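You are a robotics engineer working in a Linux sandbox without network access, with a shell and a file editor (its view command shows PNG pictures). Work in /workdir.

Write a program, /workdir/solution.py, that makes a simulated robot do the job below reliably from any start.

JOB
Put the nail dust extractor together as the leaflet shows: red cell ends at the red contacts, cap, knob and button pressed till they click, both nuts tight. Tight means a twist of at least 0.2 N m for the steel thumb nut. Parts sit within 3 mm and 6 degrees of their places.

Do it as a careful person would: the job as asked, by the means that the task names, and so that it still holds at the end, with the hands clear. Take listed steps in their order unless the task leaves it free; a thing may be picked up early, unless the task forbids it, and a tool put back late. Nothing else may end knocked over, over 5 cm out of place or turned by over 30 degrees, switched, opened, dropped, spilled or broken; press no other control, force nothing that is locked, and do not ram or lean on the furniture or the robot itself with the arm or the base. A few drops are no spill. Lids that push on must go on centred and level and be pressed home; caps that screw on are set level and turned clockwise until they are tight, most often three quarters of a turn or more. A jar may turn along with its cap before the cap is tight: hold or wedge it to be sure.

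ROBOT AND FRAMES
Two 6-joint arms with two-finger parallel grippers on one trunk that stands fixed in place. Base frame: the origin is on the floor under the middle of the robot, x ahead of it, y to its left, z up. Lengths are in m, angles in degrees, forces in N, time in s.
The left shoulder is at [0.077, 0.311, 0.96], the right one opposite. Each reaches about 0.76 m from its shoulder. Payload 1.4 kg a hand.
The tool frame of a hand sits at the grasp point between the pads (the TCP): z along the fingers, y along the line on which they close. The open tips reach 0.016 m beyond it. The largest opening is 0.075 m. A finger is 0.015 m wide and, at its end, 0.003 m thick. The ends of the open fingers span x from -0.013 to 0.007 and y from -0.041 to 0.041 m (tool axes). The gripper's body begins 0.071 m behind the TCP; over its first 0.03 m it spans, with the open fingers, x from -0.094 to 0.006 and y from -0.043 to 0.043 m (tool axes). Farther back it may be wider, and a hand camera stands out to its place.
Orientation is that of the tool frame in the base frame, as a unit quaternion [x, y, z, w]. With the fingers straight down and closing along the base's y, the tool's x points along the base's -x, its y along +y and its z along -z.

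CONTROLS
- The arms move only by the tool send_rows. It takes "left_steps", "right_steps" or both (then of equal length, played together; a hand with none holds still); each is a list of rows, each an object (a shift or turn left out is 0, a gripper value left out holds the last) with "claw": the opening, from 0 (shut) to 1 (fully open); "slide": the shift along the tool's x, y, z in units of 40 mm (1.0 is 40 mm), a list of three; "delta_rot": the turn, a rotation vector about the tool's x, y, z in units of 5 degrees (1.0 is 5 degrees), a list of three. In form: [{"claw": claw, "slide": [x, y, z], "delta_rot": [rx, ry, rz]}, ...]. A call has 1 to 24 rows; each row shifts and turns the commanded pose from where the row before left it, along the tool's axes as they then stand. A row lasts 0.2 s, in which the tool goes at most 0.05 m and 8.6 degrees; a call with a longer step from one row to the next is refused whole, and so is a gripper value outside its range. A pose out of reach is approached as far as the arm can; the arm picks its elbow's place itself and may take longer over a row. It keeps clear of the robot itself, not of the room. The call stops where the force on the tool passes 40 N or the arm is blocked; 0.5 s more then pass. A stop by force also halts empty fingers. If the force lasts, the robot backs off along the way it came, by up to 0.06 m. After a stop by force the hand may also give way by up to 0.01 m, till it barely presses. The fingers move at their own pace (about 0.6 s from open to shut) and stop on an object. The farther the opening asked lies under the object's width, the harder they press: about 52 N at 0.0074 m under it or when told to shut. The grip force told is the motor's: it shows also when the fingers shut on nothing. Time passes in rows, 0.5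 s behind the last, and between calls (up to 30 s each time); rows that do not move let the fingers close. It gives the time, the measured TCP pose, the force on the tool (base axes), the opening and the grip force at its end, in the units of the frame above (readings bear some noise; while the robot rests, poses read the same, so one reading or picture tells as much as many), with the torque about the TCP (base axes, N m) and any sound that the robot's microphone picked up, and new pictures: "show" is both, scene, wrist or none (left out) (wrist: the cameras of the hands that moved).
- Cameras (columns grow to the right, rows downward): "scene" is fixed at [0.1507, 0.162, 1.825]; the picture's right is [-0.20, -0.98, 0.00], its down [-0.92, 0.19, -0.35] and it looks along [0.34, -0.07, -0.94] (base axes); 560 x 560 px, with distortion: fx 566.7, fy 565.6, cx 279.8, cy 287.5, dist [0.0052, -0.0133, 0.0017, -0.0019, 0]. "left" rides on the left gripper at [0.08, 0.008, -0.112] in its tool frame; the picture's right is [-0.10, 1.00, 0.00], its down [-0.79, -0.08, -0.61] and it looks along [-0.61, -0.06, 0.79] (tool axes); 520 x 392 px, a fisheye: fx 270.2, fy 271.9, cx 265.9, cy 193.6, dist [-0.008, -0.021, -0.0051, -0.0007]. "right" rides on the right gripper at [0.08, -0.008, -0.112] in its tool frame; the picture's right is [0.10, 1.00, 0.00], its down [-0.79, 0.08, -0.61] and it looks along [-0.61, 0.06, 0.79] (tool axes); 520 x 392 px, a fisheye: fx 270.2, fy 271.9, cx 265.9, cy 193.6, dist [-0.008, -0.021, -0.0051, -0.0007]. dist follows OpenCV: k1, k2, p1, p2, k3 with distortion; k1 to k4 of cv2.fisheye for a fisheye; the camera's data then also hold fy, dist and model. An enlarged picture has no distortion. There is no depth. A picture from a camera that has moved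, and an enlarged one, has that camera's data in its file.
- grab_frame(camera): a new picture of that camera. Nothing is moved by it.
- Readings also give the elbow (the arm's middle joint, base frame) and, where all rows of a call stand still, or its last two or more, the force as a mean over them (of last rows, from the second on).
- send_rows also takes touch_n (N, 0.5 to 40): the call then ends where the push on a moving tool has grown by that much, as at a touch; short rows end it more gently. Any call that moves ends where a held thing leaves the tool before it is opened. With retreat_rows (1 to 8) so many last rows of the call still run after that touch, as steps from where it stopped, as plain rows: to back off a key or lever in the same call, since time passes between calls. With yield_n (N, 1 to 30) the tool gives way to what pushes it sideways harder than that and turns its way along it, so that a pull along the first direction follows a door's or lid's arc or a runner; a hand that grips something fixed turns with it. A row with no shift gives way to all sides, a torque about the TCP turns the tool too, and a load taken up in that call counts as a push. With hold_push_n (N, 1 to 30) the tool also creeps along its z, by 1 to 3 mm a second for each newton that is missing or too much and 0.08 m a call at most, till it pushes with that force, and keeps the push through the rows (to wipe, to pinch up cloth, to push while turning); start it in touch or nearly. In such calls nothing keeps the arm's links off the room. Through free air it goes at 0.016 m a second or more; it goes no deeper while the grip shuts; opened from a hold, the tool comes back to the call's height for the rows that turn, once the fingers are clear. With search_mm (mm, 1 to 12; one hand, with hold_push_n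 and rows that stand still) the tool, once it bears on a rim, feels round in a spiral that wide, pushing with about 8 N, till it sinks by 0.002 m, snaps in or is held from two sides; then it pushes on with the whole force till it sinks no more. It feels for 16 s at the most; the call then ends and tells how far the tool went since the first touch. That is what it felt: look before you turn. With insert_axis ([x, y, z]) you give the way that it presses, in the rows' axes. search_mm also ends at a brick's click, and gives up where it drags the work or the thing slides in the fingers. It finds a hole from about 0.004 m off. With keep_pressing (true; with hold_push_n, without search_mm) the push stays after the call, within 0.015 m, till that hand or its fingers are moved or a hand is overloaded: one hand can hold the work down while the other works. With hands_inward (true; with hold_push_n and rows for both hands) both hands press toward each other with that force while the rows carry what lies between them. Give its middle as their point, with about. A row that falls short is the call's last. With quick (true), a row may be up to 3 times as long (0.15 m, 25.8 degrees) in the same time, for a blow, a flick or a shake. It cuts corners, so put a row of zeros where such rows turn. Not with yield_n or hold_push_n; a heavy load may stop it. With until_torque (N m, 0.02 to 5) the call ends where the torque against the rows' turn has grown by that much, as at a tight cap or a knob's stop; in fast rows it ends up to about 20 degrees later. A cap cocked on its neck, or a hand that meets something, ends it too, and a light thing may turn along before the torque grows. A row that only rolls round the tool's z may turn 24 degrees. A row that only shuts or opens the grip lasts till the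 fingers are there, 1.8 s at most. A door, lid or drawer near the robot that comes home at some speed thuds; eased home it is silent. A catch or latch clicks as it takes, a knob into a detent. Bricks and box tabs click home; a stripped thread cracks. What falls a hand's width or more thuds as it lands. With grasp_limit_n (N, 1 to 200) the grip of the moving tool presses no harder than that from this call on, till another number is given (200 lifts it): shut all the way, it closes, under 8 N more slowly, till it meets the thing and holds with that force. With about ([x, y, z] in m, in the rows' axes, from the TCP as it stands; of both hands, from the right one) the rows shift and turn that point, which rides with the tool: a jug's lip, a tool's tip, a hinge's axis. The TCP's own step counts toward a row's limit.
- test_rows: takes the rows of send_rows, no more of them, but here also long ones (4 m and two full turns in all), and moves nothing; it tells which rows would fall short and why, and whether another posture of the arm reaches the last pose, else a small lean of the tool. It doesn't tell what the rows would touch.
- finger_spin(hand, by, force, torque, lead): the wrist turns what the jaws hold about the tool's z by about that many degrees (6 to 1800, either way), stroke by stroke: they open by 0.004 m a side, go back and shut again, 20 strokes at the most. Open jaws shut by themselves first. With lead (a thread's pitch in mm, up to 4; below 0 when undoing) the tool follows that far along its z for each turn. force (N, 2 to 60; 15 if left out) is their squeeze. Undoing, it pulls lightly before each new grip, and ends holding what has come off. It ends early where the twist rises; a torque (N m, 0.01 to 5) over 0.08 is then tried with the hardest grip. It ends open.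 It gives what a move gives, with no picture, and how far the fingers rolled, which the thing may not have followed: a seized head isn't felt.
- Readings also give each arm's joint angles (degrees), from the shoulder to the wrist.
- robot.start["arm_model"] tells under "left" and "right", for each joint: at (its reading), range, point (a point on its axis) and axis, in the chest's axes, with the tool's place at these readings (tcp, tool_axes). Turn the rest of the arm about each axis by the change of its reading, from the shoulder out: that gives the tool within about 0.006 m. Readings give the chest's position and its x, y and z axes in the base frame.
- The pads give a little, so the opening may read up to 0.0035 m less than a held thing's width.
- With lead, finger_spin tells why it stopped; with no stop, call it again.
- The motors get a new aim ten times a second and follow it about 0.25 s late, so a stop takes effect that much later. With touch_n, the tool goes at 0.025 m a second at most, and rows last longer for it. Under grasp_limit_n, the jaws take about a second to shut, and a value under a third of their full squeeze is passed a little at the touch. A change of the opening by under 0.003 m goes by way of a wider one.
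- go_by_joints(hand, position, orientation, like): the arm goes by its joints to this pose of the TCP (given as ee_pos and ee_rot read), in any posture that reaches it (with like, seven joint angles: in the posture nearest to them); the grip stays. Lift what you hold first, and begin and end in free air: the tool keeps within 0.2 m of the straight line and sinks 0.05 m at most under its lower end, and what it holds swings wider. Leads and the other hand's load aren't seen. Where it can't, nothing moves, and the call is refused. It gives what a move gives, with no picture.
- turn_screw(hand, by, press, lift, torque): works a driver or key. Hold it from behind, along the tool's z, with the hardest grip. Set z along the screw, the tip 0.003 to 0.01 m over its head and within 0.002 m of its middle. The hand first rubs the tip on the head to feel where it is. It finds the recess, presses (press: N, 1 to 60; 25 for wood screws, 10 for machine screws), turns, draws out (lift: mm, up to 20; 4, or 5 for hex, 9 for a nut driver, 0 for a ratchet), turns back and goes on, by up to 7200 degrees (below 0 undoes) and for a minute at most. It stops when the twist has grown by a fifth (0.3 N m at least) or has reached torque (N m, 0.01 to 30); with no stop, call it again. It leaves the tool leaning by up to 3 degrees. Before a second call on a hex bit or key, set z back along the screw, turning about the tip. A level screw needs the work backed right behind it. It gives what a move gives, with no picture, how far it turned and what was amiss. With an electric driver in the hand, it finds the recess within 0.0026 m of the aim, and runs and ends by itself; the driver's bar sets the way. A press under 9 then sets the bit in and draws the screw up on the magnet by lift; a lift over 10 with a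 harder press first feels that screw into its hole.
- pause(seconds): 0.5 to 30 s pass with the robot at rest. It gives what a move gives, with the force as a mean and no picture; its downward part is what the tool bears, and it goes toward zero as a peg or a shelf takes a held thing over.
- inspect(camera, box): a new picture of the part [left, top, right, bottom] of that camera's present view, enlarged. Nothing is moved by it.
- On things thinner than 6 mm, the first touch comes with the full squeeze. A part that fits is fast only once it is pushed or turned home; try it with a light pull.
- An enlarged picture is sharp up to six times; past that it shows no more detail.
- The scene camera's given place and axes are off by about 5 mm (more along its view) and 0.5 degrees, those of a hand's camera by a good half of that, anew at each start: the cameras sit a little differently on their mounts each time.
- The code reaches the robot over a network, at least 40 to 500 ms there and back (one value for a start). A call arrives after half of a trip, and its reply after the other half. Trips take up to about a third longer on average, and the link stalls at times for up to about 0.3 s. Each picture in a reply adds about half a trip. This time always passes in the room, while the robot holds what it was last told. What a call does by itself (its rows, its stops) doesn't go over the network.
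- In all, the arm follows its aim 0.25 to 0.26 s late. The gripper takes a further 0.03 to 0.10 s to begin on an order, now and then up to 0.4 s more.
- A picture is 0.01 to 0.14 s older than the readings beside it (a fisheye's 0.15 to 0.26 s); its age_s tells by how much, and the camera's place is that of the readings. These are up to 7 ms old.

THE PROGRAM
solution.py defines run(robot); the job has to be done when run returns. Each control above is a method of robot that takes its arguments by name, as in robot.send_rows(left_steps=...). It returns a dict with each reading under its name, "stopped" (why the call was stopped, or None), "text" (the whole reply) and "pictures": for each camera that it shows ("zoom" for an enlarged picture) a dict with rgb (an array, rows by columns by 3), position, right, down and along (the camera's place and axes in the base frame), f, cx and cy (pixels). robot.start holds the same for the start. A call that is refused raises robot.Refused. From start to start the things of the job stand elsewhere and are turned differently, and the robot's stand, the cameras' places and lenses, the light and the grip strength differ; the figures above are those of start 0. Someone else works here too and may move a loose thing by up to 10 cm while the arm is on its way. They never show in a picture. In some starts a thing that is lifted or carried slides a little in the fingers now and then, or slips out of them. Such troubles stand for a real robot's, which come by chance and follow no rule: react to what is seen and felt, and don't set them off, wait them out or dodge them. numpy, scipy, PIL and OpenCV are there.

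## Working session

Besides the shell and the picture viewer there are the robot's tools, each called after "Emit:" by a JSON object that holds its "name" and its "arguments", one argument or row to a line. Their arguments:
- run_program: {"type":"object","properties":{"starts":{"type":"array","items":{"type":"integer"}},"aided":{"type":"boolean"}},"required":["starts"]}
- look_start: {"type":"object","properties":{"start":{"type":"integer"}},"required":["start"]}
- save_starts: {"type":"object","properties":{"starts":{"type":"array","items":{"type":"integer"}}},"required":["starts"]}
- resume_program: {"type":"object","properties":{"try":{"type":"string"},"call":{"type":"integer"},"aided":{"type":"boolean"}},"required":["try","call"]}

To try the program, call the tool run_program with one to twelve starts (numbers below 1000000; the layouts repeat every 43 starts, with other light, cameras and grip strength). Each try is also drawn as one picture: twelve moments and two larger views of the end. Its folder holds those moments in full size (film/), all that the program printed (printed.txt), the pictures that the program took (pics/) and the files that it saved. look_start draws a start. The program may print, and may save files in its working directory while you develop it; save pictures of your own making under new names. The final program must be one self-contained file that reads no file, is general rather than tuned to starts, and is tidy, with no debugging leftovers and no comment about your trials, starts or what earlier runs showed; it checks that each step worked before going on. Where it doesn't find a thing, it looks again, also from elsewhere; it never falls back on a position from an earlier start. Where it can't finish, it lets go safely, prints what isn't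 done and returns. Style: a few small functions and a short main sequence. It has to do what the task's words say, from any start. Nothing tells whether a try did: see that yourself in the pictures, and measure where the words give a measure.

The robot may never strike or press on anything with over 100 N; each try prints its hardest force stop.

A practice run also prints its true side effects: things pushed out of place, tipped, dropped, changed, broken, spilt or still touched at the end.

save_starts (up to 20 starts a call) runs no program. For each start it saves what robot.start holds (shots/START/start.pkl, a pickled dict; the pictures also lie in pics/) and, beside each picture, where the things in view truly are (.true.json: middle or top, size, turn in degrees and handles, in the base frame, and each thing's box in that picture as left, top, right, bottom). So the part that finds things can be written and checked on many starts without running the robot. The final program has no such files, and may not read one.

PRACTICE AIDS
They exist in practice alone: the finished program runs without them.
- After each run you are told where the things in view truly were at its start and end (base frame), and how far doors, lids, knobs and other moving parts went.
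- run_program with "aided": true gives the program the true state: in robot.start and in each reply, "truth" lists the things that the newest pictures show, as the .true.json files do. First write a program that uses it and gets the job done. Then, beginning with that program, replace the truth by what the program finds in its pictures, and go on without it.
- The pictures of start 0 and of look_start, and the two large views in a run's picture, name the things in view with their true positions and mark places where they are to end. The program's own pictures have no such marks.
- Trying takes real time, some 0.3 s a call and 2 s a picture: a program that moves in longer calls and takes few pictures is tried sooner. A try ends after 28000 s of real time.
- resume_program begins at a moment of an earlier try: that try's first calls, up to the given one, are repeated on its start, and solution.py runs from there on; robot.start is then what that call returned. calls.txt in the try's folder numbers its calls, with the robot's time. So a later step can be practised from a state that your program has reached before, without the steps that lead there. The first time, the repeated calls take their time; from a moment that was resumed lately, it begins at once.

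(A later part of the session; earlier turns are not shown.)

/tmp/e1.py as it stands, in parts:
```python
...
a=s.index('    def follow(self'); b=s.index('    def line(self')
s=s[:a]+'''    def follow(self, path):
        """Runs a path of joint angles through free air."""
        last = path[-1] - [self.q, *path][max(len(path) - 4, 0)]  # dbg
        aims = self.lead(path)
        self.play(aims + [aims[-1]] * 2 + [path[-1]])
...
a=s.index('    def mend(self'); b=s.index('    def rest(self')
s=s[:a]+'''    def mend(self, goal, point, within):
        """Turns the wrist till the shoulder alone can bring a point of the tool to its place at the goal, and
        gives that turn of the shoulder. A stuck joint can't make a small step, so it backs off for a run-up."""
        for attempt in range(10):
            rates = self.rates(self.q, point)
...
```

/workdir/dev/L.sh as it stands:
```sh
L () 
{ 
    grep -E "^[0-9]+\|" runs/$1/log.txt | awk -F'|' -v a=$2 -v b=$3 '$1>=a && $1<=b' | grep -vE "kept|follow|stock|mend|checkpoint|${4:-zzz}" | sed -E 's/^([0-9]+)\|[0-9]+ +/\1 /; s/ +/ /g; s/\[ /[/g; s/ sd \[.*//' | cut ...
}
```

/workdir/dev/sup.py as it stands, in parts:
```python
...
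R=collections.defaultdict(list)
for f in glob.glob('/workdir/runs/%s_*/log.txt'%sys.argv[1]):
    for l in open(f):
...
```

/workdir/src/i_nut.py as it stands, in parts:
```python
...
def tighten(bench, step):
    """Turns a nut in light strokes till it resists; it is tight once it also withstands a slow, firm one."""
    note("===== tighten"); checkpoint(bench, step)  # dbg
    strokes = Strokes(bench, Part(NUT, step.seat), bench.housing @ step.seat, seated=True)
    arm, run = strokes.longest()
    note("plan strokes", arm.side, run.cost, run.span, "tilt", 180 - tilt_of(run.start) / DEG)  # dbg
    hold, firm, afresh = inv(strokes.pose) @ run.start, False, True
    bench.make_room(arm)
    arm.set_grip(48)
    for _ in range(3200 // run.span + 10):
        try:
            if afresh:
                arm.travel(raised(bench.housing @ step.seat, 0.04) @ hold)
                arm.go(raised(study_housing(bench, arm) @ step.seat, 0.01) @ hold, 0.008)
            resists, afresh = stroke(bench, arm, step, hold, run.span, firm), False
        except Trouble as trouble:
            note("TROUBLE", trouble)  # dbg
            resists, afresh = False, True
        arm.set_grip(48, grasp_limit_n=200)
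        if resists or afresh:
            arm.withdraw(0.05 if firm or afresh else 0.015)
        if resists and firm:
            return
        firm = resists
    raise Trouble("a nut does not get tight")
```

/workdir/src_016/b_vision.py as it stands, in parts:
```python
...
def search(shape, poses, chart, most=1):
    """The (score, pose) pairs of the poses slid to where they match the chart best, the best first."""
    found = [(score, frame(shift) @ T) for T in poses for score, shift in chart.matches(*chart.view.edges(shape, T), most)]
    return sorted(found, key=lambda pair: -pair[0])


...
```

Emit:
{"name": "run_program", "arguments": {
  "starts": [0,1,3,4,6,7,8,9,10,11,12,13],
  "aided": true
}}

```text
start 0: the program ran to its end; ended at 2661 s after 1664 calls; force stops 0; side effects: none; picture: runs/017_start0/film.png
truly, at the start (base frame, m): extractor housing middle [0.563, 0.02, 0.798], turned -90.0 degrees; fan motor middle [0.507, 0.464, 0.763], turned 16.0 degrees; fan wheel middle [0.481, 0.273, 0.755], turned -85.0 degrees; battery cell middle [0.5, -0.195, 0.753], turned -90.0 degrees; battery cell middle [0.392, -0.144, 0.75], turned -42.0 degrees; wrist rest middle [0.409, -0.317, 0.767], turned 50.0 degrees; filter frame middle [0.626, 0.233, 0.756], turned -90.0 degrees; pleated filter middle [0.651, 0.393, 0.754], turned -178.0 degrees; pleated filter middle [0.668, -0.342, 0.754], turned -66.0 degrees; copper grille middle [0.625, -0.178, 0.758], turned -13.0 degrees; rubber washer middle [0.367, 0.261, 0.744], turned -148.0 degrees; rubber washer middle [0.378, 0.003, 0.744], turned -142.0 degrees; yellow fan cap middle [0.518, 0.188, 0.752], turned 90.0 degrees; speed knob middle [0.451, 0.182, 0.754], turned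 -73.0 degrees; power button middle [0.394, 0.216, 0.747], turned 108.0 degrees; steel thumb nut middle [0.5, -0.115, 0.752], turned 90.0 degrees
truly, at the end (base frame, m): extractor housing middle [0.592, 0.026, 0.798], turned -77.0 degrees; fan motor middle [0.636, 0.037, 0.775], turned 13.0 degrees; fan wheel middle [0.635, 0.038, 0.781], turned -90.0 degrees; battery cell middle [0.527, 0.012, 0.784], turned -77.0 degrees; battery cell middle [0.505, 0.007, 0.784], turned 103.0 degrees; wrist rest middle [0.516, 0.009, 0.793], turned 103.0 degrees; filter frame middle [0.636, 0.036, 0.814], turned -77.0 degrees; pleated filter middle [0.644, 0.002, 0.816], turned 103.0 degrees; pleated filter middle [0.629, 0.07, 0.816], turned -77.0 degrees; copper grille middle [0.478, 0.204, 0.758], turned -29.0 degrees; rubber washer middle [0.367, 0.261, 0.744], turned -148.0 degrees; rubber washer middle [0.378, 0.003, 0.744], turned -142.0 degrees; yellow fan cap middle [0.636, 0.037, 0.796], turned 87.0 degrees; speed knob middle [0.532, -0.058, 0.781], turned -91.0 degrees; power button middle [0.501, 0.076, 0.779], turned 104.0 degrees; steel thumb nut middle [0.501, -0.114, 0.752], turned 90.0 degrees

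start 1: the program ran to its end; ended at 2433 s after 1401 calls; force stops 0; side effects: dx nut is still touched; picture: runs/017_start1/film.png
truly, at the start (base frame, m): extractor housing middle [0.473, -0.018, 0.798], turned -89.0 degrees; fan motor middle [0.341, 0.217, 0.769], turned -79.0 degrees; fan wheel middle [0.372, 0.311, 0.755], turned -89.0 degrees; battery cell middle [0.396, -0.28, 0.753], turned 94.0 degrees; battery cell middle [0.309, -0.199, 0.751], turned -175.0 degrees; wrist rest middle [0.354, -0.432, 0.765], turned 77.0 degrees; filter frame middle [0.532, 0.196, 0.756], turned -89.0 degrees; pleated filter middle [0.601, 0.37, 0.754], turned 82.0 degrees; pleated filter middle [0.644, -0.394, 0.752], turned -85.0 degrees; copper grille middle [0.539, -0.23, 0.758], turned -89.0 degrees; rubber washer middle [0.546, 0.308, 0.75], turned 22.0 degrees; rubber washer middle [0.448, 0.335, 0.75], turned -68.0 degrees; yellow fan cap middle [0.423, 0.169, 0.752], turned 179.0 degrees; speed knob middle [0.38, 0.148, 0.754], turned 91.0 degrees; power button middle [0.252, 0.202, 0.747], turned -13.0 degrees; steel thumb nut middle [0.436, -0.139, 0.752], turned 34.0 degrees
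truly, at the end (base frame, m): extractor housing middle [0.473, -0.018, 0.798], turned -89.0 degrees; fan motor middle [0.517, -0.017, 0.775], turned 1.0 degrees; fan wheel middle [0.517, -0.016, 0.781], turned -156.0 degrees; battery cell middle [0.383, -0.019, 0.784], turned 91.0 degrees; battery cell middle [0.406, -0.02, 0.784], turned -90.0 degrees; wrist rest middle [0.395, -0.02, 0.793], turned -89.0 degrees; filter frame middle [0.517, -0.017, 0.814], turned -89.0 degrees; pleated filter middle [0.517, 0.018, 0.816], turned 91.0 degrees; pleated filter middle [0.517, -0.052, 0.816], turned -89.0 degrees; copper grille middle [0.517, -0.017, 0.828], turned -90.0 degrees; rubber washer middle [0.516, 0.056, 0.832], turned -6.0 degrees; rubber washer middle [0.518, -0.091, 0.832], turned -124.0 degrees; yellow fan cap middle [0.517, -0.017, 0.796], turned 164.0 degrees; speed knob middle [0.396, -0.088, 0.781], turned 76.0 degrees; power button middle [0.394, 0.05, 0.779], turned 17.0 degrees; steel thumb nut middle [0.519, -0.092, 0.844], turned -21.0 degrees

start 3: the program ran to its end; ended at 2990 s after 1414 calls; force stops 0; side effects: dx nut is still touched; picture: runs/017_start3/film.png
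truly, at the start (base frame, m): extractor housing middle [0.53, -0.058, 0.798], turned -90.0 degrees; fan motor middle [0.607, 0.462, 0.763], turned 122.0 degrees; fan wheel middle [0.37, 0.339, 0.754], turned 152.0 degrees; battery cell middle [0.515, -0.256, 0.753], turned 91.0 degrees; battery cell middle [0.307, -0.318, 0.747], turned -72.0 degrees; wrist rest middle [0.421, -0.478, 0.765], turned 26.0 degrees; filter frame middle [0.593, 0.155, 0.756], turned -90.0 degrees; pleated filter middle [0.596, 0.298, 0.754], turned -90.0 degrees; pleated filter middle [0.627, -0.485, 0.752], turned -171.0 degrees; copper grille middle [0.593, -0.271, 0.758], turned -90.0 degrees; rubber washer middle [0.401, -0.178, 0.75], turned -92.0 degrees; rubber washer middle [0.434, -0.24, 0.75], turned 58.0 degrees; yellow fan cap middle [0.455, 0.149, 0.752], turned -13.0 degrees; speed knob middle [0.44, 0.11, 0.754], turned 90.0 degrees; power button middle [0.345, 0.194, 0.747], turned -171.0 degrees; steel thumb nut middle [0.467, -0.193, 0.752], turned 90.0 degrees
truly, at the end (base frame, m): extractor housing middle [0.53, -0.058, 0.798], turned -90.0 degrees; fan motor middle [0.574, -0.057, 0.775], turned 0.0 degrees; fan wheel middle [0.575, -0.058, 0.781], turned 102.0 degrees; battery cell middle [0.463, -0.057, 0.784], turned -90.0 degrees; battery cell middle [0.44, -0.058, 0.784], turned 90.0 degrees; wrist rest middle [0.451, -0.058, 0.793], turned 90.0 degrees; filter frame middle [0.574, -0.058, 0.814], turned -90.0 degrees; pleated filter middle [0.574, -0.022, 0.816], turned -90.0 degrees; pleated filter middle [0.575, -0.093, 0.816], turned -90.0 degrees; copper grille middle [0.574, -0.058, 0.828], turned -90.0 degrees; rubber washer middle [0.574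, 0.016, 0.832], turned -95.0 degrees; rubber washer middle [0.574, -0.132, 0.832], turned 58.0 degrees; yellow fan cap middle [0.574, -0.057, 0.796], turned -28.0 degrees; speed knob middle [0.452, -0.127, 0.781], turned 75.0 degrees; power button middle [0.452, 0.011, 0.779], turned 173.0 degrees; steel thumb nut middle [0.467, -0.193, 0.752], turned 90.0 degrees

start 4: the program ran to its end; ended at 1361 s after 634 calls; force stops 0; side effects: none; picture: runs/017_start4/film.png
truly, at the start (base frame, m): extractor housing middle [0.413, -0.08, 0.798], turned -90.0 degrees; fan motor middle [0.239, 0.03, 0.767], turned -139.0 degrees; fan wheel middle [0.292, 0.293, 0.755], turned -47.0 degrees; battery cell middle [0.335, -0.264, 0.753], turned -156.0 degrees; battery cell middle [0.228, -0.298, 0.747], turned -107.0 degrees; wrist rest middle [0.318, -0.41, 0.767], turned -90.0 degrees; filter frame middle [0.476, 0.133, 0.756], turned -90.0 degrees; pleated filter middle [0.454, 0.402, 0.748], turned 67.0 degrees; pleated filter middle [0.423, -0.492, 0.751], turned -87.0 degrees; copper grille middle [0.476, -0.293, 0.758], turned -90.0 degrees; rubber washer middle [0.217, 0.159, 0.744], turned 179.0 degrees; rubber washer middle [0.365, 0.144, 0.75], turned -53.0 degrees; yellow fan cap middle [0.368, 0.088, 0.752], turned 90.0 degrees; speed knob middle [0.321, 0.121, 0.754], turned 30.0 degrees; power button middle [0.271, 0.176, 0.753], turned -77.0 degrees; steel thumb nut middle [0.373, -0.213, 0.752], turned -125.0 degrees
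truly, at the end (base frame, m): extractor housing middle [0.413, -0.08, 0.798], turned -90.0 degrees; fan motor middle [0.457, -0.08, 0.775], turned -90.0 degrees; fan wheel middle [0.458, -0.08, 0.781], turned -159.0 degrees; battery cell middle [0.43, -0.422, 0.753], turned 55.0 degrees; battery cell middle [0.324, -0.08, 0.784], turned 90.0 degrees; wrist rest middle [0.327, -0.426, 0.767], turned -82.0 degrees; filter frame middle [0.476, 0.133, 0.756], turned -90.0 degrees; pleated filter middle [0.454, 0.402, 0.748], turned 67.0 degrees; pleated filter middle [0.423, -0.496, 0.751], turned -88.0 degrees; copper grille middle [0.482, -0.293, 0.758], turned -93.0 degrees; rubber washer middle [0.217, 0.159, 0.744], turned 179.0 degrees; rubber washer middle [0.365, 0.144, 0.75], turned -53.0 degrees; yellow fan cap middle [0.457, -0.08, 0.796], turned 89.0 degrees; speed knob middle [0.321, 0.121, 0.754], turned 31.0 degrees; power button middle [0.271, 0.176, 0.753], turned -77.0 degrees; steel thumb nut middle [0.373, -0.213, 0.752], turned -125.0 degrees

start 6: the program ran to its end; ended at 2553 s after 1484 calls; force stops 0; side effects: dx nut is still touched; picture: runs/017_start6/film.png
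truly, at the start (base frame, m): extractor housing middle [0.463, 0.07, 0.798], turned -90.0 degrees; fan motor middle [0.283, 0.07, 0.766], turned -25.0 degrees; fan wheel middle [0.369, 0.49, 0.75], turned 7.0 degrees; battery cell middle [0.414, -0.196, 0.753], turned 16.0 degrees; battery cell middle [0.27, -0.108, 0.747], turned 139.0 degrees; wrist rest middle [0.343, -0.297, 0.767], turned -64.0 degrees; filter frame middle [0.526, 0.283, 0.756], turned -90.0 degrees; pleated filter middle [0.572, 0.498, 0.752], turned 133.0 degrees; pleated filter middle [0.513, -0.326, 0.753], turned 42.0 degrees; copper grille middle [0.526, -0.143, 0.758], turned -90.0 degrees; rubber washer middle [0.342, 0.309, 0.75], turned -84.0 degrees; rubber washer middle [0.405, 0.33, 0.75], turned 124.0 degrees; yellow fan cap middle [0.388, 0.204, 0.752], turned -179.0 degrees; speed knob middle [0.37, 0.258, 0.754], turned 44.0 degrees; power button middle [0.279, 0.165, 0.747], turned -173.0 degrees; steel thumb nut middle [0.423, -0.067, 0.752], turned 180.0 degrees
truly, at the end (base frame, m): extractor housing middle [0.463, 0.07, 0.798], turned -90.0 degrees; fan motor middle [0.508, 0.07, 0.775], turned 90.0 degrees; fan wheel middle [0.507, 0.071, 0.781], turned -105.0 degrees; battery cell middle [0.373, 0.07, 0.784], turned 90.0 degrees; battery cell middle [0.397, 0.069, 0.784], turned -90.0 degrees; wrist rest middle [0.386, 0.069, 0.793], turned 90.0 degrees; filter frame middle [0.507, 0.071, 0.814], turned -90.0 degrees; pleated filter middle [0.508, 0.106, 0.816], turned 90.0 degrees; pleated filter middle [0.506, 0.036, 0.816], turned 90.0 degrees; copper grille middle [0.508, 0.07, 0.828], turned -90.0 degrees; rubber washer middle [0.508, 0.144, 0.832], turned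 -98.0 degrees; rubber washer middle [0.508, -0.004, 0.832], turned 81.0 degrees; yellow fan cap middle [0.508, 0.07, 0.796], turned 164.0 degrees; speed knob middle [0.385, 0.001, 0.781], turned 13.0 degrees; power button middle [0.385, 0.139, 0.779], turned -144.0 degrees; steel thumb nut middle [0.508, -0.004, 0.88], turned -130.0 degrees

start 7: the program ran to its end; ended at 2443 s after 1321 calls; force stops 0; side effects: none; picture: runs/017_start7/film.png
truly, at the start (base frame, m): extractor housing middle [0.469, 0.033, 0.798], turned -90.0 degrees; fan motor middle [0.291, 0.006, 0.766], turned 8.0 degrees; fan wheel middle [0.366, 0.393, 0.755], turned -156.0 degrees; battery cell middle [0.406, -0.182, 0.753], turned -90.0 degrees; battery cell middle [0.349, -0.182, 0.753], turned -90.0 degrees; wrist rest middle [0.307, -0.264, 0.766], turned 178.0 degrees; filter frame middle [0.532, 0.246, 0.756], turned -90.0 degrees; pleated filter middle [0.58, 0.456, 0.748], turned -87.0 degrees; pleated filter middle [0.488, -0.368, 0.753], turned 123.0 degrees; copper grille middle [0.546, -0.196, 0.758], turned -87.0 degrees; rubber washer middle [0.273, 0.067, 0.744], turned -4.0 degrees; rubber washer middle [0.282, -0.068, 0.744], turned -154.0 degrees; yellow fan cap middle [0.424, 0.201, 0.752], turned 90.0 degrees; speed knob middle [0.379, 0.201, 0.754], turned 90.0 degrees; power button middle [0.324, 0.238, 0.753], turned -170.0 degrees; steel thumb nut middle [0.406, -0.123, 0.752], turned 147.0 degrees
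truly, at the end (base frame, m): extractor housing middle [0.469, 0.033, 0.798], turned -90.0 degrees; fan motor middle [0.513, 0.033, 0.775], turned 90.0 degrees; fan wheel middle [0.514, 0.033, 0.781], turned 152.0 degrees; battery cell middle [0.403, 0.033, 0.784], turned -90.0 degrees; battery cell middle [0.379, 0.033, 0.784], turned 90.0 degrees; wrist rest middle [0.391, 0.033, 0.793], turned -91.0 degrees; filter frame middle [0.514, 0.032, 0.814], turned -90.0 degrees; pleated filter middle [0.515, 0.068, 0.816], turned -90.0 degrees; pleated filter middle [0.514, -0.003, 0.816], turned 90.0 degrees; copper grille middle [0.513, 0.033, 0.828], turned -90.0 degrees; rubber washer middle [0.513, -0.042, 0.832], turned -43.0 degrees; rubber washer middle [0.514, 0.107, 0.832], turned -112.0 degrees; yellow fan cap middle [0.513, 0.033, 0.796], turned 74.0 degrees; speed knob middle [0.39, -0.036, 0.781], turned 58.0 degrees; power button middle [0.391, 0.102, 0.779], turned 174.0 degrees; steel thumb nut middle [0.514, 0.107, 0.843], turned -162.0 degrees

start 8: the program ran to its end; ended at 1597 s after 756 calls; force stops 0; side effects: dx filter is still touched; picture: runs/017_start8/film.png
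truly, at the start (base frame, m): extractor housing middle [0.463, 0.07, 0.798], turned -90.0 degrees; fan motor middle [0.281, 0.15, 0.766], turned -120.0 degrees; fan wheel middle [0.364, 0.44, 0.755], turned -168.0 degrees; battery cell middle [0.407, -0.194, 0.753], turned 72.0 degrees; battery cell middle [0.31, -0.125, 0.753], turned -33.0 degrees; wrist rest middle [0.368, -0.288, 0.767], turned -21.0 degrees; filter frame middle [0.526, 0.283, 0.756], turned -90.0 degrees; pleated filter middle [0.588, 0.468, 0.753], turned -168.0 degrees; pleated filter middle [0.559, -0.314, 0.754], turned -74.0 degrees; copper grille middle [0.549, -0.149, 0.758], turned -91.0 degrees; rubber washer middle [0.423, 0.324, 0.75], turned 44.0 degrees; rubber washer middle [0.267, -0.017, 0.744], turned -4.0 degrees; yellow fan cap middle [0.418, 0.238, 0.752], turned 90.0 degrees; speed knob middle [0.373, 0.238, 0.754], turned 90.0 degrees; power button middle [0.296, 0.239, 0.747], turned 30.0 degrees; steel thumb nut middle [0.349, -0.043, 0.752], turned -11.0 degrees
truly, at the end (base frame, m): extractor housing middle [0.463, 0.07, 0.798], turned -90.0 degrees; fan motor middle [0.508, 0.07, 0.775], turned 180.0 degrees; fan wheel middle [0.508, 0.07, 0.781], turned 104.0 degrees; battery cell middle [0.373, 0.07, 0.784], turned 90.0 degrees; battery cell middle [0.397, 0.07, 0.784], turned -89.0 degrees; wrist rest middle [0.386, 0.069, 0.793], turned 90.0 degrees; filter frame middle [0.508, 0.069, 0.814], turned -89.0 degrees; pleated filter middle [0.588, 0.469, 0.753], turned -168.0 degrees; pleated filter middle [0.362, -0.138, 1.507], turned -124.0 degrees; copper grille middle [0.549, -0.149, 0.758], turned -91.0 degrees; rubber washer middle [0.423, 0.324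, 0.75], turned 44.0 degrees; rubber washer middle [0.267, -0.017, 0.744], turned -4.0 degrees; yellow fan cap middle [0.508, 0.07, 0.796], turned 60.0 degrees; speed knob middle [0.385, 0.001, 0.781], turned 60.0 degrees; power button middle [0.385, 0.139, 0.779], turned 2.0 degrees; steel thumb nut middle [0.349, -0.043, 0.752], turned -11.0 degrees
EXC

start 9: the program ran to its end; ended at 2420 s after 1310 calls; force stops 0; side effects: none; picture: runs/017_start9/film.png
truly, at the start (base frame, m): extractor housing middle [0.413, -0.03, 0.798], turned -90.0 degrees; fan motor middle [0.387, 0.449, 0.763], turned 22.0 degrees; fan wheel middle [0.318, 0.301, 0.755], turned -90.0 degrees; battery cell middle [0.35, -0.245, 0.753], turned -90.0 degrees; battery cell middle [0.301, -0.28, 0.753], turned -158.0 degrees; wrist rest middle [0.306, -0.499, 0.761], turned 7.0 degrees; filter frame middle [0.476, 0.183, 0.756], turned -90.0 degrees; pleated filter middle [0.503, 0.362, 0.754], turned -42.0 degrees; pleated filter middle [0.51, -0.403, 0.754], turned 174.0 degrees; copper grille middle [0.476, -0.243, 0.758], turned -90.0 degrees; rubber washer middle [0.259, -0.206, 0.75], turned -65.0 degrees; rubber washer middle [0.285, 0.134, 0.75], turned -91.0 degrees; yellow fan cap middle [0.368, 0.138, 0.752], turned 90.0 degrees; speed knob middle [0.345, 0.089, 0.754], turned 106.0 degrees; power button middle [0.298, 0.215, 0.753], turned -24.0 degrees; steel thumb nut middle [0.35, -0.165, 0.752], turned 90.0 degrees
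truly, at the end (base frame, m): extractor housing middle [0.413, -0.029, 0.798], turned -90.0 degrees; fan motor middle [0.458, -0.028, 0.775], turned 0.0 degrees; fan wheel middle [0.458, -0.028, 0.781], turned -103.0 degrees; battery cell middle [0.324, -0.029, 0.784], turned 90.0 degrees; battery cell middle [0.347, -0.029, 0.784], turned -90.0 degrees; wrist rest middle [0.336, -0.03, 0.793], turned 90.0 degrees; filter frame middle [0.459, -0.028, 0.814], turned -89.0 degrees; pleated filter middle [0.458, 0.008, 0.816], turned -89.0 degrees; pleated filter middle [0.459, -0.063, 0.816], turned -89.0 degrees; copper grille middle [0.458, -0.028, 0.828], turned -90.0 degrees; rubber washer middle [0.458, -0.102, 0.832], turned -110.0 degrees; rubber washer middle [0.458, 0.045, 0.832], turned -124.0 degrees; yellow fan cap middle [0.458, -0.028, 0.796], turned 74.0 degrees; speed knob middle [0.336, -0.098, 0.781], turned 91.0 degrees; power button middle [0.335, 0.04, 0.779], turned -82.0 degrees; steel thumb nut middle [0.35, -0.165, 0.752], turned 90.0 degrees

start 10: the program ran to its end; ended at 948 s after 499 calls; force stops 0; side effects: none; picture: runs/017_start10/film.png
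truly, at the start (base frame, m): extractor housing middle [0.363, 0.02, 0.798], turned -90.0 degrees; fan motor middle [0.357, 0.362, 0.769], turned 24.0 degrees; fan wheel middle [0.202, 0.306, 0.754], turned 100.0 degrees; battery cell middle [0.306, -0.264, 0.753], turned -118.0 degrees; battery cell middle [0.264, -0.2, 0.753], turned -86.0 degrees; wrist rest middle [0.218, -0.35, 0.765], turned -57.0 degrees; filter frame middle [0.426, 0.233, 0.756], turned -90.0 degrees; pleated filter middle [0.457, 0.451, 0.752], turned 35.0 degrees; pleated filter middle [0.372, -0.33, 0.754], turned -91.0 degrees; copper grille middle [0.426, -0.193, 0.758], turned -90.0 degrees; rubber washer middle [0.25, 0.496, 0.744], turned -75.0 degrees; rubber washer middle [0.352, 0.496, 0.744], turned -109.0 degrees; yellow fan cap middle [0.329, 0.227, 0.752], turned 11.0 degrees; speed knob middle [0.282, 0.142, 0.754], turned -14.0 degrees; power button middle [0.184, 0.118, 0.747], turned 177.0 degrees; steel thumb nut middle [0.321, -0.148, 0.752], turned 152.0 degrees
truly, at the end (base frame, m): extractor housing middle [0.363, 0.02, 0.798], turned -90.0 degrees; fan motor middle [0.408, 0.021, 0.775], turned 0.0 degrees; fan wheel middle [0.408, 0.02, 0.781], turned 102.0 degrees; battery cell middle [0.297, 0.02, 0.784], turned -90.0 degrees; battery cell middle [0.273, 0.02, 0.784], turned 90.0 degrees; wrist rest middle [0.218, -0.35, 0.765], turned -57.0 degrees; filter frame middle [0.426, 0.233, 0.756], turned -90.0 degrees; pleated filter middle [0.457, 0.452, 0.752], turned 35.0 degrees; pleated filter middle [0.372, -0.33, 0.754], turned -91.0 degrees; copper grille middle [0.426, -0.193, 0.758], turned -90.0 degrees; rubber washer middle [0.25, 0.496, 0.744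], turned -75.0 degrees; rubber washer middle [0.352, 0.496, 0.744], turned -109.0 degrees; yellow fan cap middle [0.408, 0.021, 0.796], turned -18.0 degrees; speed knob middle [0.285, -0.049, 0.781], turned -29.0 degrees; power button middle [0.184, 0.118, 0.747], turned 177.0 degrees; steel thumb nut middle [0.321, -0.148, 0.752], turned 152.0 degrees

start 11: the program ran to its end; ended at 2165 s after 1197 calls; force stops 0; side effects: none; picture: runs/017_start11/film.png
truly, at the start (base frame, m): extractor housing middle [0.367, 0.07, 0.798], turned -92.0 degrees; fan motor middle [0.456, 0.54, 0.763], turned 80.0 degrees; fan wheel middle [0.335, 0.426, 0.755], turned -156.0 degrees; battery cell middle [0.4, -0.145, 0.753], turned -90.0 degrees; battery cell middle [0.274, -0.152, 0.747], turned 6.0 degrees; wrist rest middle [0.366, -0.358, 0.764], turned -153.0 degrees; filter frame middle [0.526, 0.283, 0.756], turned -90.0 degrees; pleated filter middle [0.576, 0.496, 0.752], turned -30.0 degrees; pleated filter middle [0.557, -0.352, 0.751], turned 80.0 degrees; copper grille middle [0.526, -0.143, 0.758], turned -90.0 degrees; rubber washer middle [0.279, 0.319, 0.744], turned 22.0 degrees; rubber washer middle [0.276, -0.098, 0.744], turned 173.0 degrees; yellow fan cap middle [0.416, 0.273, 0.752], turned 32.0 degrees; speed knob middle [0.366, 0.243, 0.754], turned -126.0 degrees; power button middle [0.333, 0.327, 0.753], turned -67.0 degrees; steel thumb nut middle [0.4, -0.065, 0.752], turned 90.0 degrees
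truly, at the end (base frame, m): extractor housing middle [0.367, 0.07, 0.798], turned -92.0 degrees; fan motor middle [0.411, 0.068, 0.775], turned 88.0 degrees; fan wheel middle [0.412, 0.068, 0.781], turned 151.0 degrees; battery cell middle [0.277, 0.073, 0.784], turned 88.0 degrees; battery cell middle [0.301, 0.073, 0.784], turned -92.0 degrees; wrist rest middle [0.289, 0.073, 0.793], turned -92.0 degrees; filter frame middle [0.411, 0.068, 0.814], turned -92.0 degrees; pleated filter middle [0.41, 0.032, 0.816], turned -92.0 degrees; pleated filter middle [0.412, 0.101, 0.816], turned 88.0 degrees; copper grille middle [0.411, 0.068, 0.828], turned -92.0 degrees; rubber washer middle [0.408, -0.006, 0.832], turned -81.0 degrees; rubber washer middle [0.415, 0.143, 0.832], turned -138.0 degrees; yellow fan cap middle [0.411, 0.068, 0.796], turned 1.0 degrees; speed knob middle [0.286, 0.004, 0.781], turned -158.0 degrees; power button middle [0.291, 0.142, 0.779], turned -100.0 degrees; steel thumb nut middle [0.409, -0.005, 0.843], turned -158.0 degrees

start 12: the program ran to its end; ended at 1752 s after 955 calls; force stops 0; side effects: none; picture: runs/017_start12/film.png
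truly, at the start (base frame, m): extractor housing middle [0.563, 0.12, 0.798], turned -90.0 degrees; fan motor middle [0.539, 0.578, 0.763], turned 78.0 degrees; fan wheel middle [0.449, 0.439, 0.755], turned -43.0 degrees; battery cell middle [0.5, -0.095, 0.753], turned -90.0 degrees; battery cell middle [0.432, -0.144, 0.753], turned -98.0 degrees; wrist rest middle [0.482, -0.243, 0.767], turned -6.0 degrees; filter frame middle [0.626, 0.333, 0.756], turned -90.0 degrees; pleated filter middle [0.69, 0.542, 0.751], turned -120.0 degrees; pleated filter middle [0.639, -0.268, 0.754], turned 108.0 degrees; copper grille middle [0.621, -0.072, 0.758], turned -168.0 degrees; rubber washer middle [0.385, 0.282, 0.744], turned -161.0 degrees; rubber washer middle [0.44, 0.323, 0.75], turned -173.0 degrees; yellow fan cap middle [0.518, 0.288, 0.752], turned 90.0 degrees; speed knob middle [0.494, 0.24, 0.754], turned -114.0 degrees; power button middle [0.38, 0.076, 0.747], turned -45.0 degrees; steel thumb nut middle [0.484, -0.031, 0.752], turned 166.0 degrees
truly, at the end (base frame, m): extractor housing middle [0.563, 0.12, 0.798], turned -90.0 degrees; fan motor middle [0.607, 0.12, 0.775], turned 0.0 degrees; fan wheel middle [0.607, 0.12, 0.781], turned -53.0 degrees; battery cell middle [0.474, 0.12, 0.784], turned 90.0 degrees; battery cell middle [0.496, 0.12, 0.784], turned -90.0 degrees; wrist rest middle [0.485, 0.12, 0.793], turned 90.0 degrees; filter frame middle [0.608, 0.12, 0.814], turned -90.0 degrees; pleated filter middle [0.728, 0.587, 0.748], turned -141.0 degrees; pleated filter middle [0.607, 0.155, 0.816], turned 90.0 degrees; copper grille middle [0.621, -0.072, 0.758], turned -168.0 degrees; rubber washer middle [0.385, 0.282, 0.744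], turned -161.0 degrees; rubber washer middle [0.44, 0.323, 0.75], turned -173.0 degrees; yellow fan cap middle [0.607, 0.12, 0.796], turned 75.0 degrees; speed knob middle [0.485, 0.051, 0.781], turned -144.0 degrees; power button middle [0.485, 0.189, 0.779], turned -15.0 degrees; steel thumb nut middle [0.484, -0.031, 0.752], turned 166.0 degrees

start 13: the program ran to its end; ended at 2513 s after 1181 calls; force stops 0; side effects: none; picture: runs/017_start13/film.png
truly, at the start (base frame, m): extractor housing middle [0.413, -0.03, 0.798], turned -90.0 degrees; fan motor middle [0.226, 0.131, 0.763], turned 98.0 degrees; fan wheel middle [0.282, 0.366, 0.754], turned 2.0 degrees; battery cell middle [0.364, -0.252, 0.753], turned -26.0 degrees; battery cell middle [0.241, -0.227, 0.75], turned -148.0 degrees; wrist rest middle [0.302, -0.374, 0.767], turned 5.0 degrees; filter frame middle [0.476, 0.183, 0.756], turned -90.0 degrees; pleated filter middle [0.497, 0.383, 0.752], turned 18.0 degrees; pleated filter middle [0.545, -0.439, 0.752], turned 87.0 degrees; copper grille middle [0.476, -0.243, 0.758], turned -90.0 degrees; rubber washer middle [0.248, 0.027, 0.747], turned 130.0 degrees; rubber washer middle [0.332, 0.092, 0.75], turned -62.0 degrees; yellow fan cap middle [0.379, 0.172, 0.752], turned 84.0 degrees; speed knob middle [0.299, 0.155, 0.754], turned -109.0 degrees; power button middle [0.262, 0.205, 0.753], turned -88.0 degrees; steel thumb nut middle [0.35, -0.165, 0.752], turned 90.0 degrees
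truly, at the end (base frame, m): extractor housing middle [0.412, -0.03, 0.798], turned -90.0 degrees; fan motor middle [0.457, -0.03, 0.775], turned 0.0 degrees; fan wheel middle [0.456, -0.029, 0.781], turned -104.0 degrees; battery cell middle [0.323, -0.03, 0.784], turned 90.0 degrees; battery cell middle [0.346, -0.029, 0.784], turned -90.0 degrees; wrist rest middle [0.334, -0.029, 0.793], turned 90.0 degrees; filter frame middle [0.457, -0.03, 0.814], turned -90.0 degrees; pleated filter middle [0.458, -0.065, 0.816], turned 90.0 degrees; pleated filter middle [0.458, 0.005, 0.816], turned 90.0 degrees; copper grille middle [0.457, -0.03, 0.828], turned -90.0 degrees; rubber washer middle [0.456, -0.104, 0.832], turned 117.0 degrees; rubber washer middle [0.458, 0.044, 0.832], turned -61.0 degrees; yellow fan cap middle [0.457, -0.03, 0.796], turned 71.0 degrees; speed knob middle [0.334, -0.099, 0.781], turned -124.0 degrees; power button middle [0.334, 0.039, 0.779], turned -102.0 degrees; steel thumb nut middle [0.457, 0.044, 0.843], turned 61.0 degrees
```

```bash
cd /workdir; cat > dev/ev.py <<'EOF'
"""ev.py batch: one line per try: events per step"""
import sys,glob,re
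for d in sorted(glob.glob(f'/workdir/runs/{sys.argv[1]}_start*'),key=lambda d:int(d.split('start')[1])):
    if sys.argv[2:] and d.split('start')[1] not in sys.argv[2:]: continue
    out=[]; cur=None
    for l in open(d+'/log.txt',errors='ignore'):
        m=re.match(r'(\d+)\|(\d+) +(.*)',l)
        if not m: continue
        n,t=m[1],m[3]
        if t.startswith('====='): cur=[t[6:9]+'@'+n,[]]; out.append(cur)
        elif cur is None: continue
        elif t.startswith('plan ') and 'strokes' not in t: a=re.search(r'(left|right) (\w+) cost ([\d.]+) tilt ([\d.]+)',t); cur[1].append(a[2][:2].replace('se','S')+a[1][0]+str(round(float(a[4]))))
        elif t.startswith('plan strokes'): cur[1].append('span'+t.split()[4])
        elif t.startswith('TROUBLE'): cur[1].append('!'+n+':'+' '.join(w for w in t.split()[1:] if w not in('the','does','is','in','to','its'))[:28])
        elif t.startswith('stock'): cur[1].append('stock')
        elif t.startswith('lost'): cur[1].append('lost')
        elif 'kept' in t and '_missed' in t: cur[1].append('x')
        elif t.startswith('twist'): cur[1].append('T' if 'True' in t else 't')
        elif t.startswith('GIVEN') or t.startswith('DONE') or 'Traceback' in t: cur[1].append(t[:34])
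        elif 'STOP' in t and 'torque' not in t: cur[1].append('STOP'+n+t[t.index('STOP')+4:][:24])
    print(d.split('start')[1]+':',' | '.join(h+' '+re.sub(r'(?<=\b[tTx]) (?=[tTx]\b)','',' '.join(e)) for h,e in out if len(e)>1+(h[:3]=='mot')))
EOF
python dev/ev.py 017
```

```text
0: kno@278 Sl25 Sl25 | fil@495 Sr45 Sr45 | fil@543 shl40 Sl40 Sl40 !632:hand not get place Sl45 Sl45 | gri@683 rer25 Sr45 x !759:grille not sit well fingers rer45 rer45 Sl45 xxxxxxxx !1371:grille not go rel5 Sr45 xx !1563:a place out of reach stock stock stock GIVEN UP no grille is found within DONE
1: cel@216 Sr0 Sr10 | wri@336 Sr5 Sr0 | fil@452 Sl25 Sl20 | fil@495 Sr30 Sr45 Sr40 | was@586 Sl15 xxxxxxxx !787:washer not go Sl25 | was@833 Sl35 xx | nut@935 Sl20 Sl20 t | tig@996 span135 tttttttttttttttTT | nut@1122 Sr15 Sr20 txtxtxtxtxtxt | tig@1308 span135 tttttttttttt GIVEN UP wall clock 2432.80
3: mot@28 stock rel25 Sr35 | cel@284 rer25 Sr15 | kno@360 Sr25 Sr25 | fil@551 Sl35 nur37 nur23 | fil@679 shr41 Sr25 Sr30 !816:fingers have missed filter Sr25 Sr20 !907:hand not get place Sr20 | was@1037 Sl35 xx | was@1124 Sr25 x | nut@1196 Sl40 Sl40 txtxtxtxtxtxt | tig@1393 span90 tt GIVEN UP wall clock 2990.10
4: cel@191 Sr5 rer15 !238:hand not get place rer0 !247:right arm was stopped: out o rer15 !308:hand not get place rer15 !354:hand not get place rer0 !362:right arm was stopped: out o rer15 Sr5 | cel@463 shr177 shr167 shr178 shr172 shr179 shr179 shr178 shr178 shr178 shr178 shr178 !567:hand not get place shr178 shr178 shr178 shr178 shr180 GIVEN UP the cell could not be fit DONE
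6: mot@35 stock Sl10 Sl15 | cap@166 Sl15 Sl15 | cel@259 Sr5 x | kno@372 Sl5 Sl5 | fra@484 Sl15 x | fil@558 Sl25 Sl20 | fil@612 Sr25 nul27 | gri@696 Sr35 xxxxxxx | was@1096 Sl10 x | was@1160 Sl25 xx | nut@1239 Sl10 Sl10 txtxt | tig@1349 span180 tttttttttttTT | nut@1459 Sr25 Sr25 GIVEN UP wall clock 2553.30
7: cel@185 Sr0 Sr0 | wri@361 Sr0 Sr0 | fil@449 Sl30 Sl20 | was@667 Sr20 xx | nut@765 Sl15 Sl20 Sl25 Sl25 txtxtxtxtxtxt | tig@947 span135 tttttttttttttttTT | nut@1073 Sl35 !1099:hand not get place Sl45 txtxt | tig@1193 span120 ttttttttttttttttt STOP1321 stopped in row 15 (righ GIVEN UP wall clock 2443.20
8: mot@28 stock Sl15 Sl10 | fan@104 Sl10 x | kno@333 Sl5 Sl5 | but@376 Sl5 !401:hand not get place Sl10 !433:hand not get place Sl15 !464:hand not get place Sl20 !493:hand not get place Sl5 | fil@618 Sr40 !752:right arm was stopped: out o
9: mot@35 stock Sl15 Sl15 | but@337 Sl0 Sl0 | fil@470 Sl20 Sl20 | gri@561 Sr10 x | was@645 Sl10 xxxxxxxx !866:washer not go Sr20 | was@921 Sr5 x | nut@996 Sl20 Sl20 t | tig@1064 span180 !1073:fingers have missed nut !1082:fingers have missed nut !1091:fingers have missed nut !1100:fingers have missed nut !1109:fingers have missed nut !1118:fingers have missed nut !1127:fingers have missed nut !1136:fingers have missed nut !1145:fingers have missed nut !1154:fingers have missed nut !1163:fingers have missed nut !1172:fingers have missed nut !1181:fingers have missed nut !1190:fingers have missed nut !1199:fingers have missed nut !1208:fingers have missed nut !1217:fingers have missed nut !1226:fingers have missed nut !1235:fingers have missed nut !1244:fingers have missed nut !1253:fingers have missed nut !1262:fingers have missed nut !1271:fingers have missed nut !1280:fingers have missed nut !1289:fingers have missed nut !1298:fingers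 have missed nut !1307:fingers have missed nut GIVEN UP a nut does not get tight DONE
10: mot@32 stock Sl5 !72:motor not sit well fingers stock Sl5 | fan@148 rel30 Sl0 | but@401 Sl5 lost stock Sr0 lost stock Sl5 lost stock Sr0 lost GIVEN UP no button is found within DONE
11: fil@437 Sr20 nul9 | gri@571 Sr15 x | was@657 Sl5 Sl5 | was@748 Sl10 Sl10 | nut@798 Sl5 Sl5 t | tig@854 span180 tttttttttttTT | nut@964 Sl10 Sl10 !993:nut not sit well fingers Sr0 txt | tig@1073 span180 tttttttttttTtTT DONE
12: mot@26 stock Sl25 Sl25 !74:motor not sit well fingers stock Sl25 | cel@258 rer5 Sl20 Sl20 | but@423 Sl5 Sl5 | wri@470 Sr35 xx | fil@634 rer30 rer20 Sl30 | fil@726 shl47 shl48 shl40 Sl45 shl40 shl40 shl40 shl40 stock stock shl41 !925:hand not get place stock GIVEN UP no filter is found within DONE
13: kno@261 Sr10 Sl10 | but@309 Sl0 Sl5 | fil@463 Sr20 Sr20 | was@645 Sr5 Sr5 Sr10 !661:right arm was stopped: out o Sr10 Sr0 Sr0 x | nut@733 Sr25 Sl20 t | tig@772 span180 tttttttttttTT | nut@883 Sr0 Sr0 !891:right arm was stopped: out o Sr0 !899:right arm was stopped: out o Sr30 !906:right arm was stopped: out o rer15 Sr10 txtxt | tig@1035 span180 ttttttttttttTtTtTT DONE
```

```bash
cd /workdir; . dev/L.sh; W=120 L 017_start9 660 750 "TEXT|housing" | head -60; python - <<'EOF'
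import re
for s,a,b in ((9,645,866),(1,586,787)):
  for l in open(f'/workdir/runs/017_start{s}/log.txt'):
    m=re.match(r'(\d+)\|',l)
    if m and a<int(m[1])<b and 'TRUTH' in l and ('washer' in l or 'housing' in l): print(s,l.strip()[:90])
EOF
```

```text
660 sink 1.43 [-0.14 1.6 -0.01 -0. -0.01 0.07]
662 sink -1.64 [0.07 -1.81 0.02 -0. 0.01 -0.04]
665 sink 1.55 [0.07 1.52 0.01 -0.01 -0.09 -0.09]
666 settled [0.09 -1.39 0.66 -0.08 -0.12 -0.16]
667 closed 16.90 19
669 TRUTH rubber washer (0.285, 0.134, 0.78) -91.00 0 
669 study_hold washer 0.64 [0.04 0.02 0.27 0.27 -0.17 -0. ] shown 0.67
672 TRUTH rubber washer (0.458, 0.043, 0.88) -47.00 1 
672 study_hold washer 0.65 [-0.24 0.12 0.31 -0.28 0.05 -0. ] shown 0.67
675 TRUTH rubber washer (0.46, 0.043, 0.863) -47.00 1 
676 seat 0.55 [0.05 0.61 -1.85 -0.61 0.24 0.14]
676 guide 0.42 [0.68 -1.61 0.01 0. -0. -0.28]
679 seat 0.54 [-0.27 0.59 -2. -0.72 0.2 0.16]
679 guide 0.43 [0.81 -1.68 0.01 0. 0. -0.3 ]
680 sink 1.71 [-0.02 2.04 0. -0.03 0.03 -0.03]
681 at [-1.3 0.17 15.97 0.97 0.58 -0.09]
681 at [-1.3 0.17 15.97 0.97 0.58 -0.09]
684 push 6 [-0.78 0.49 -1.79 0.18 0.21 -0.05] [-0.3, -0.2, 6.5]
685 at [-0.84 -0.21 9.7 -0.11 -0.2 -0.01]
686 push 11 [-0.95 1.17 -3.53 0.37 0.25 -0.03] [3.3, -2.7, 12.8]
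687 at [-0.83 0.4 8.44 0.02 -0.21 0.01]
688 TRUTH copper grille (0.457, -0.029, 0.836) -90.00 0 
688 TRUTH rubber washer (0.457, 0.044, 0.84) -47.00 1 
688 at [-0.83 0.4 8.44 0.02 -0.21 0.01]
692 TRUTH rubber washer (0.457, 0.044, 0.877) -48.00 1 
692 study_hold washer 0.58 [-0.55 0.37 0.74 0.3 0.06 -0. ] shown 0.67
695 TRUTH rubber washer (0.46, 0.043, 0.863) -48.00 1 
696 seat 0.54 [-0.27 0.76 -1.67 -0.64 0.22 0.13]
696 guide 0.43 [0.82 -1.54 0.01 0. 0. -0.29]
698 TRUTH rubber washer (0.46, 0.042, 0.863) -48.00 1 
699 seat 0.52 [-0.18 0.51 -2.07 -0.39 0.29 0.27]
699 guide 0.43 [0.95 -1.42 0.01 0. 0. -0.3 ]
700 sink 1.71 [-0.03 1.73 0.22 -0.11 0.07 -0.03]
701 at [-1.69 0.08 17.81 0.31 0.24 -0.12]
701 at [-1.69 0.08 17.81 0.31 0.24 -0.12]
704 push 6 [-0.84 -0.23 -1.78 0.19 0.13 -0.1 ] [0.4, 0.1, 7.2]
705 at [-0.4 -0.42 8.62 0.16 0.18 -0.05]
706 push 11 [-0.7 0.74 -2.26 0.19 0.27 0.01] [-0.4, 1.2, 12.2]
707 at [-0.41 -0.5 8.79 0.24 0.11 -0.06]
708 TRUTH copper grille (0.458, -0.029, 0.836) -90.00 0 
708 TRUTH rubber washer (0.459, 0.044, 0.84) -48.00 1 
708 at [-0.41 -0.5 8.79 0.24 0.11 -0.06]
712 TRUTH copper grille (0.458, -0.03, 0.833) -90.00 3 
712 TRUTH rubber washer (0.458, 0.044, 0.878) -48.00 1 
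712 study_hold washer 0.62 [-0.33 0.21 0.5 -0.24 -0.22 0. ] shown 0.67
715 TRUTH rubber washer (0.459, 0.042, 0.864) -48.00 1 
716 seat 0.55 [-0.19 0.28 -1.74 -0.63 0.24 0.06]
716 guide 0.42 [0.47 -1.6 0.01 0. -0. -0.24]
722 TRUTH rubber washer (0.461, 0.041, 0.864) -49.00 2 
723 seat 0.55 [0.17 1.19 -1.77 -0.71 0.28 0.16]
723 guide 0.51 [0.66 -1.63 0.01 0. 0. -0.27]
731 TRUTH rubber washer (0.462, 0.042, 0.865) -49.00 2 
732 seat 0.55 [-0.35 1.04 -1.83 -0.65 0.19 0.13]
732 guide 0.50 [0.84 -1.68 0.01 0. 0. -0.31]
741 sink 1.90 [-0.01 2.03 0.06 -0. 0.02 0.02]
742 at [-0.33 1.01 17.22 1.17 0.27 -0.02]
742 at [-0.33 1.01 17.22 1.17 0.27 -0.02]
745 push 6 [-0.73 0.16 -1.27 0.15 0.17 -0.07] [2.0, -1.9, 8.1]
746 at [0.89 1.35 8.44 -0.18 -0.3 0.32]
747 push 11 [-0.89 0.28 -2.71 0.22 0.24 -0.13] [-2.7, 2.6, 12.5]
9 669|75 TRUTH rubber washer (0.285, 0.134, 0.78) -91.00 0
9 672|75 TRUTH rubber washer (0.458, 0.043, 0.88) -47.00 1
9 675|75 TRUTH rubber washer (0.46, 0.043, 0.863) -47.00 1
9 688|76 TRUTH rubber washer (0.457, 0.044, 0.84) -47.00 1
9 692|76 TRUTH rubber washer (0.457, 0.044, 0.877) -48.00 1
9 695|76 TRUTH rubber washer (0.46, 0.043, 0.863) -48.00 1
9 698|76 TRUTH rubber washer (0.46, 0.042, 0.863) -48.00 1
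9 708|77 TRUTH rubber washer (0.459, 0.044, 0.84) -48.00 1
9 712|77 TRUTH rubber washer (0.458, 0.044, 0.878) -48.00 1
9 715|77 TRUTH rubber washer (0.459, 0.042, 0.864) -48.00 1
9 722|77 TRUTH rubber washer (0.461, 0.041, 0.864) -49.00 2
9 731|78 TRUTH rubber washer (0.462, 0.042, 0.865) -49.00 2
9 749|78 TRUTH rubber washer (0.459, 0.045, 0.841) -50.00 1
9 753|78 TRUTH rubber washer (0.456, 0.043, 0.878) -50.00 1
9 756|78 TRUTH rubber washer (0.46, 0.042, 0.865) -50.00 1
9 762|79 TRUTH rubber washer (0.458, 0.044, 0.864) -50.00 1
9 771|79 TRUTH rubber washer (0.458, 0.043, 0.863) -51.00 1
9 783|79 TRUTH rubber washer (0.455, 0.046, 0.854) -51.00 0
9 787|79 TRUTH rubber washer (0.458, 0.045, 0.885) -51.00 1
9 790|79 TRUTH rubber washer (0.459, 0.044, 0.864) -51.00 1
9 797|80 TRUTH rubber washer (0.46, 0.045, 0.863) -51.00 1
9 800|80 TRUTH rubber washer (0.46, 0.043, 0.864) -51.00 1
9 812|80 TRUTH rubber washer (0.459, 0.045, 0.84) -52.00 1
9 816|80 TRUTH rubber washer (0.458, 0.045, 0.877) -51.00 1
9 817|81 TRUTH rubber washer (0.458, 0.045, 0.878) -51.00 1
9 819|81 TRUTH rubber washer (0.459, 0.042, 0.863) -51.00 1
9 825|81 TRUTH rubber washer (0.457, 0.043, 0.854) -51.00 0
9 829|81 TRUTH rubber washer (0.458, 0.044, 0.877) -51.00 0
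9 830|81 TRUTH rubber washer (0.458, 0.044, 0.877) -52.00 0
9 832|81 TRUTH rubber washer (0.463, 0.041, 0.863) -51.00 1
9 833|81 TRUTH rubber washer (0.463, 0.041, 0.863) -52.00 1
9 838|82 TRUTH rubber washer (0.461, 0.042, 0.854) -52.00 0
9 842|82 TRUTH rubber washer (0.458, 0.045, 0.877) -52.00 1
9 845|82 TRUTH rubber washer (0.457, 0.044, 0.862) -52.00 1
9 854|82 TRUTH rubber washer (0.458, 0.045, 0.862) -52.00 1
9 858|83 TRUTH rubber washer (0.457, 0.045, 0.862) -52.00 1
9 864|83 TRUTH rubber washer (0.455, 0.046, 0.854) -52.00 0
1 602|76 TRUTH rubber washer (0.544, 0.309, 0.779) 23.00 1
1 605|76 TRUTH rubber washer (0.517, 0.054, 0.879) -6.00 1
1 608|77 TRUTH rubber washer (0.518, 0.056, 0.86) -6.00 1
1 612|77 TRUTH rubber washer (0.516, 0.057, 0.859) -6.00 1
1 618|77 TRUTH rubber washer (0.514, 0.058, 0.854) -6.00 0
1 622|77 TRUTH rubber washer (0.514, 0.057, 0.878) -6.00 0
1 626|78 TRUTH rubber washer (0.518, 0.055, 0.86) -6.00 1
1 630|78 TRUTH rubber washer (0.517, 0.056, 0.859) -6.00 1
1 642|78 TRUTH rubber washer (0.518, 0.056, 0.86) -7.00 1
1 653|79 TRUTH rubber washer (0.514, 0.057, 0.854) -7.00 0
1 657|79 TRUTH rubber washer (0.515, 0.057, 0.878) -7.00 0
1 660|79 TRUTH rubber washer (0.519, 0.055, 0.86) -7.00 2
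1 663|79 TRUTH rubber washer (0.52, 0.055, 0.86) -7.00 3
1 672|80 TRUTH rubber washer (0.519, 0.055, 0.854) -7.00 2
1 676|80 TRUTH rubber washer (0.517, 0.057, 0.877) -7.00 2
1 679|80 TRUTH rubber washer (0.516, 0.057, 0.858) -6.00 1
1 685|81 TRUTH rubber washer (0.515, 0.058, 0.857) -6.00 1
1 695|81 TRUTH rubber washer (0.515, 0.058, 0.861) -6.00 1
1 702|81 TRUTH rubber washer (0.513, 0.059, 0.854) -6.00 0
1 706|81 TRUTH rubber washer (0.515, 0.058, 0.879) -6.00 0
1 715|82 TRUTH rubber washer (0.517, 0.058, 0.858) -6.00 1
1 718|82 TRUTH rubber washer (0.516, 0.058, 0.857) -6.00 1
1 724|83 TRUTH rubber washer (0.516, 0.059, 0.854) -6.00 0
1 728|83 TRUTH rubber washer (0.515, 0.058, 0.878) -6.00 0
1 731|83 TRUTH rubber washer (0.517, 0.055, 0.859) -6.00 1
1 735|83 TRUTH rubber washer (0.515, 0.056, 0.858) -6.00 1
1 741|84 TRUTH rubber washer (0.514, 0.057, 0.854) -6.00 0
1 745|84 TRUTH rubber washer (0.515, 0.058, 0.879) -6.00 1
1 748|84 TRUTH rubber washer (0.518, 0.056, 0.854) -6.00 1
1 758|84 TRUTH rubber washer (0.512, 0.059, 0.875) -6.00 1
1 761|85 TRUTH rubber washer (0.516, 0.057, 0.861) -6.00 1
1 769|85 TRUTH rubber washer (0.514, 0.056, 0.86) -6.00 1
1 774|85 TRUTH rubber washer (0.514, 0.059, 0.859) -6.00 1
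1 785|86 TRUTH rubber washer (0.512, 0.059, 0.854) -6.00 0
```

```bash
cd /workdir/dev; cat at.py; python at.py 4 390 '017_start9:665-720:seat$|missed' '017_start1:600-660:seat$|missed'
```

```text
from d import *
import re
# at.py cols size run:callfrom-callto[:regex] ...
ims=[]
for a in sys.argv[3:]:
    run,rng,*pat=a.split(':'); lo,hi=map(int,(rng.split('-')*2)[:2])
    for l in open(f'/workdir/runs/{run}/log.txt'):
        m=re.match(r'(\d+)\|\d+ +kept (\S+)',l)
        if m and lo<=int(m[1])<=hi and re.search(pat[0] if pat else '.',m[2]):
            k=kept(f'/workdir/runs/{run}/{m[2]}'); ims.append(draw(k['view'],k['items'],1,run[9:]+' #'+m[1]+' '+m[2][10:]))
print(len(ims)); mont(ims[:24],int(sys.argv[1]),'/tmp/m.png',int(sys.argv[2]) or None)
14
```

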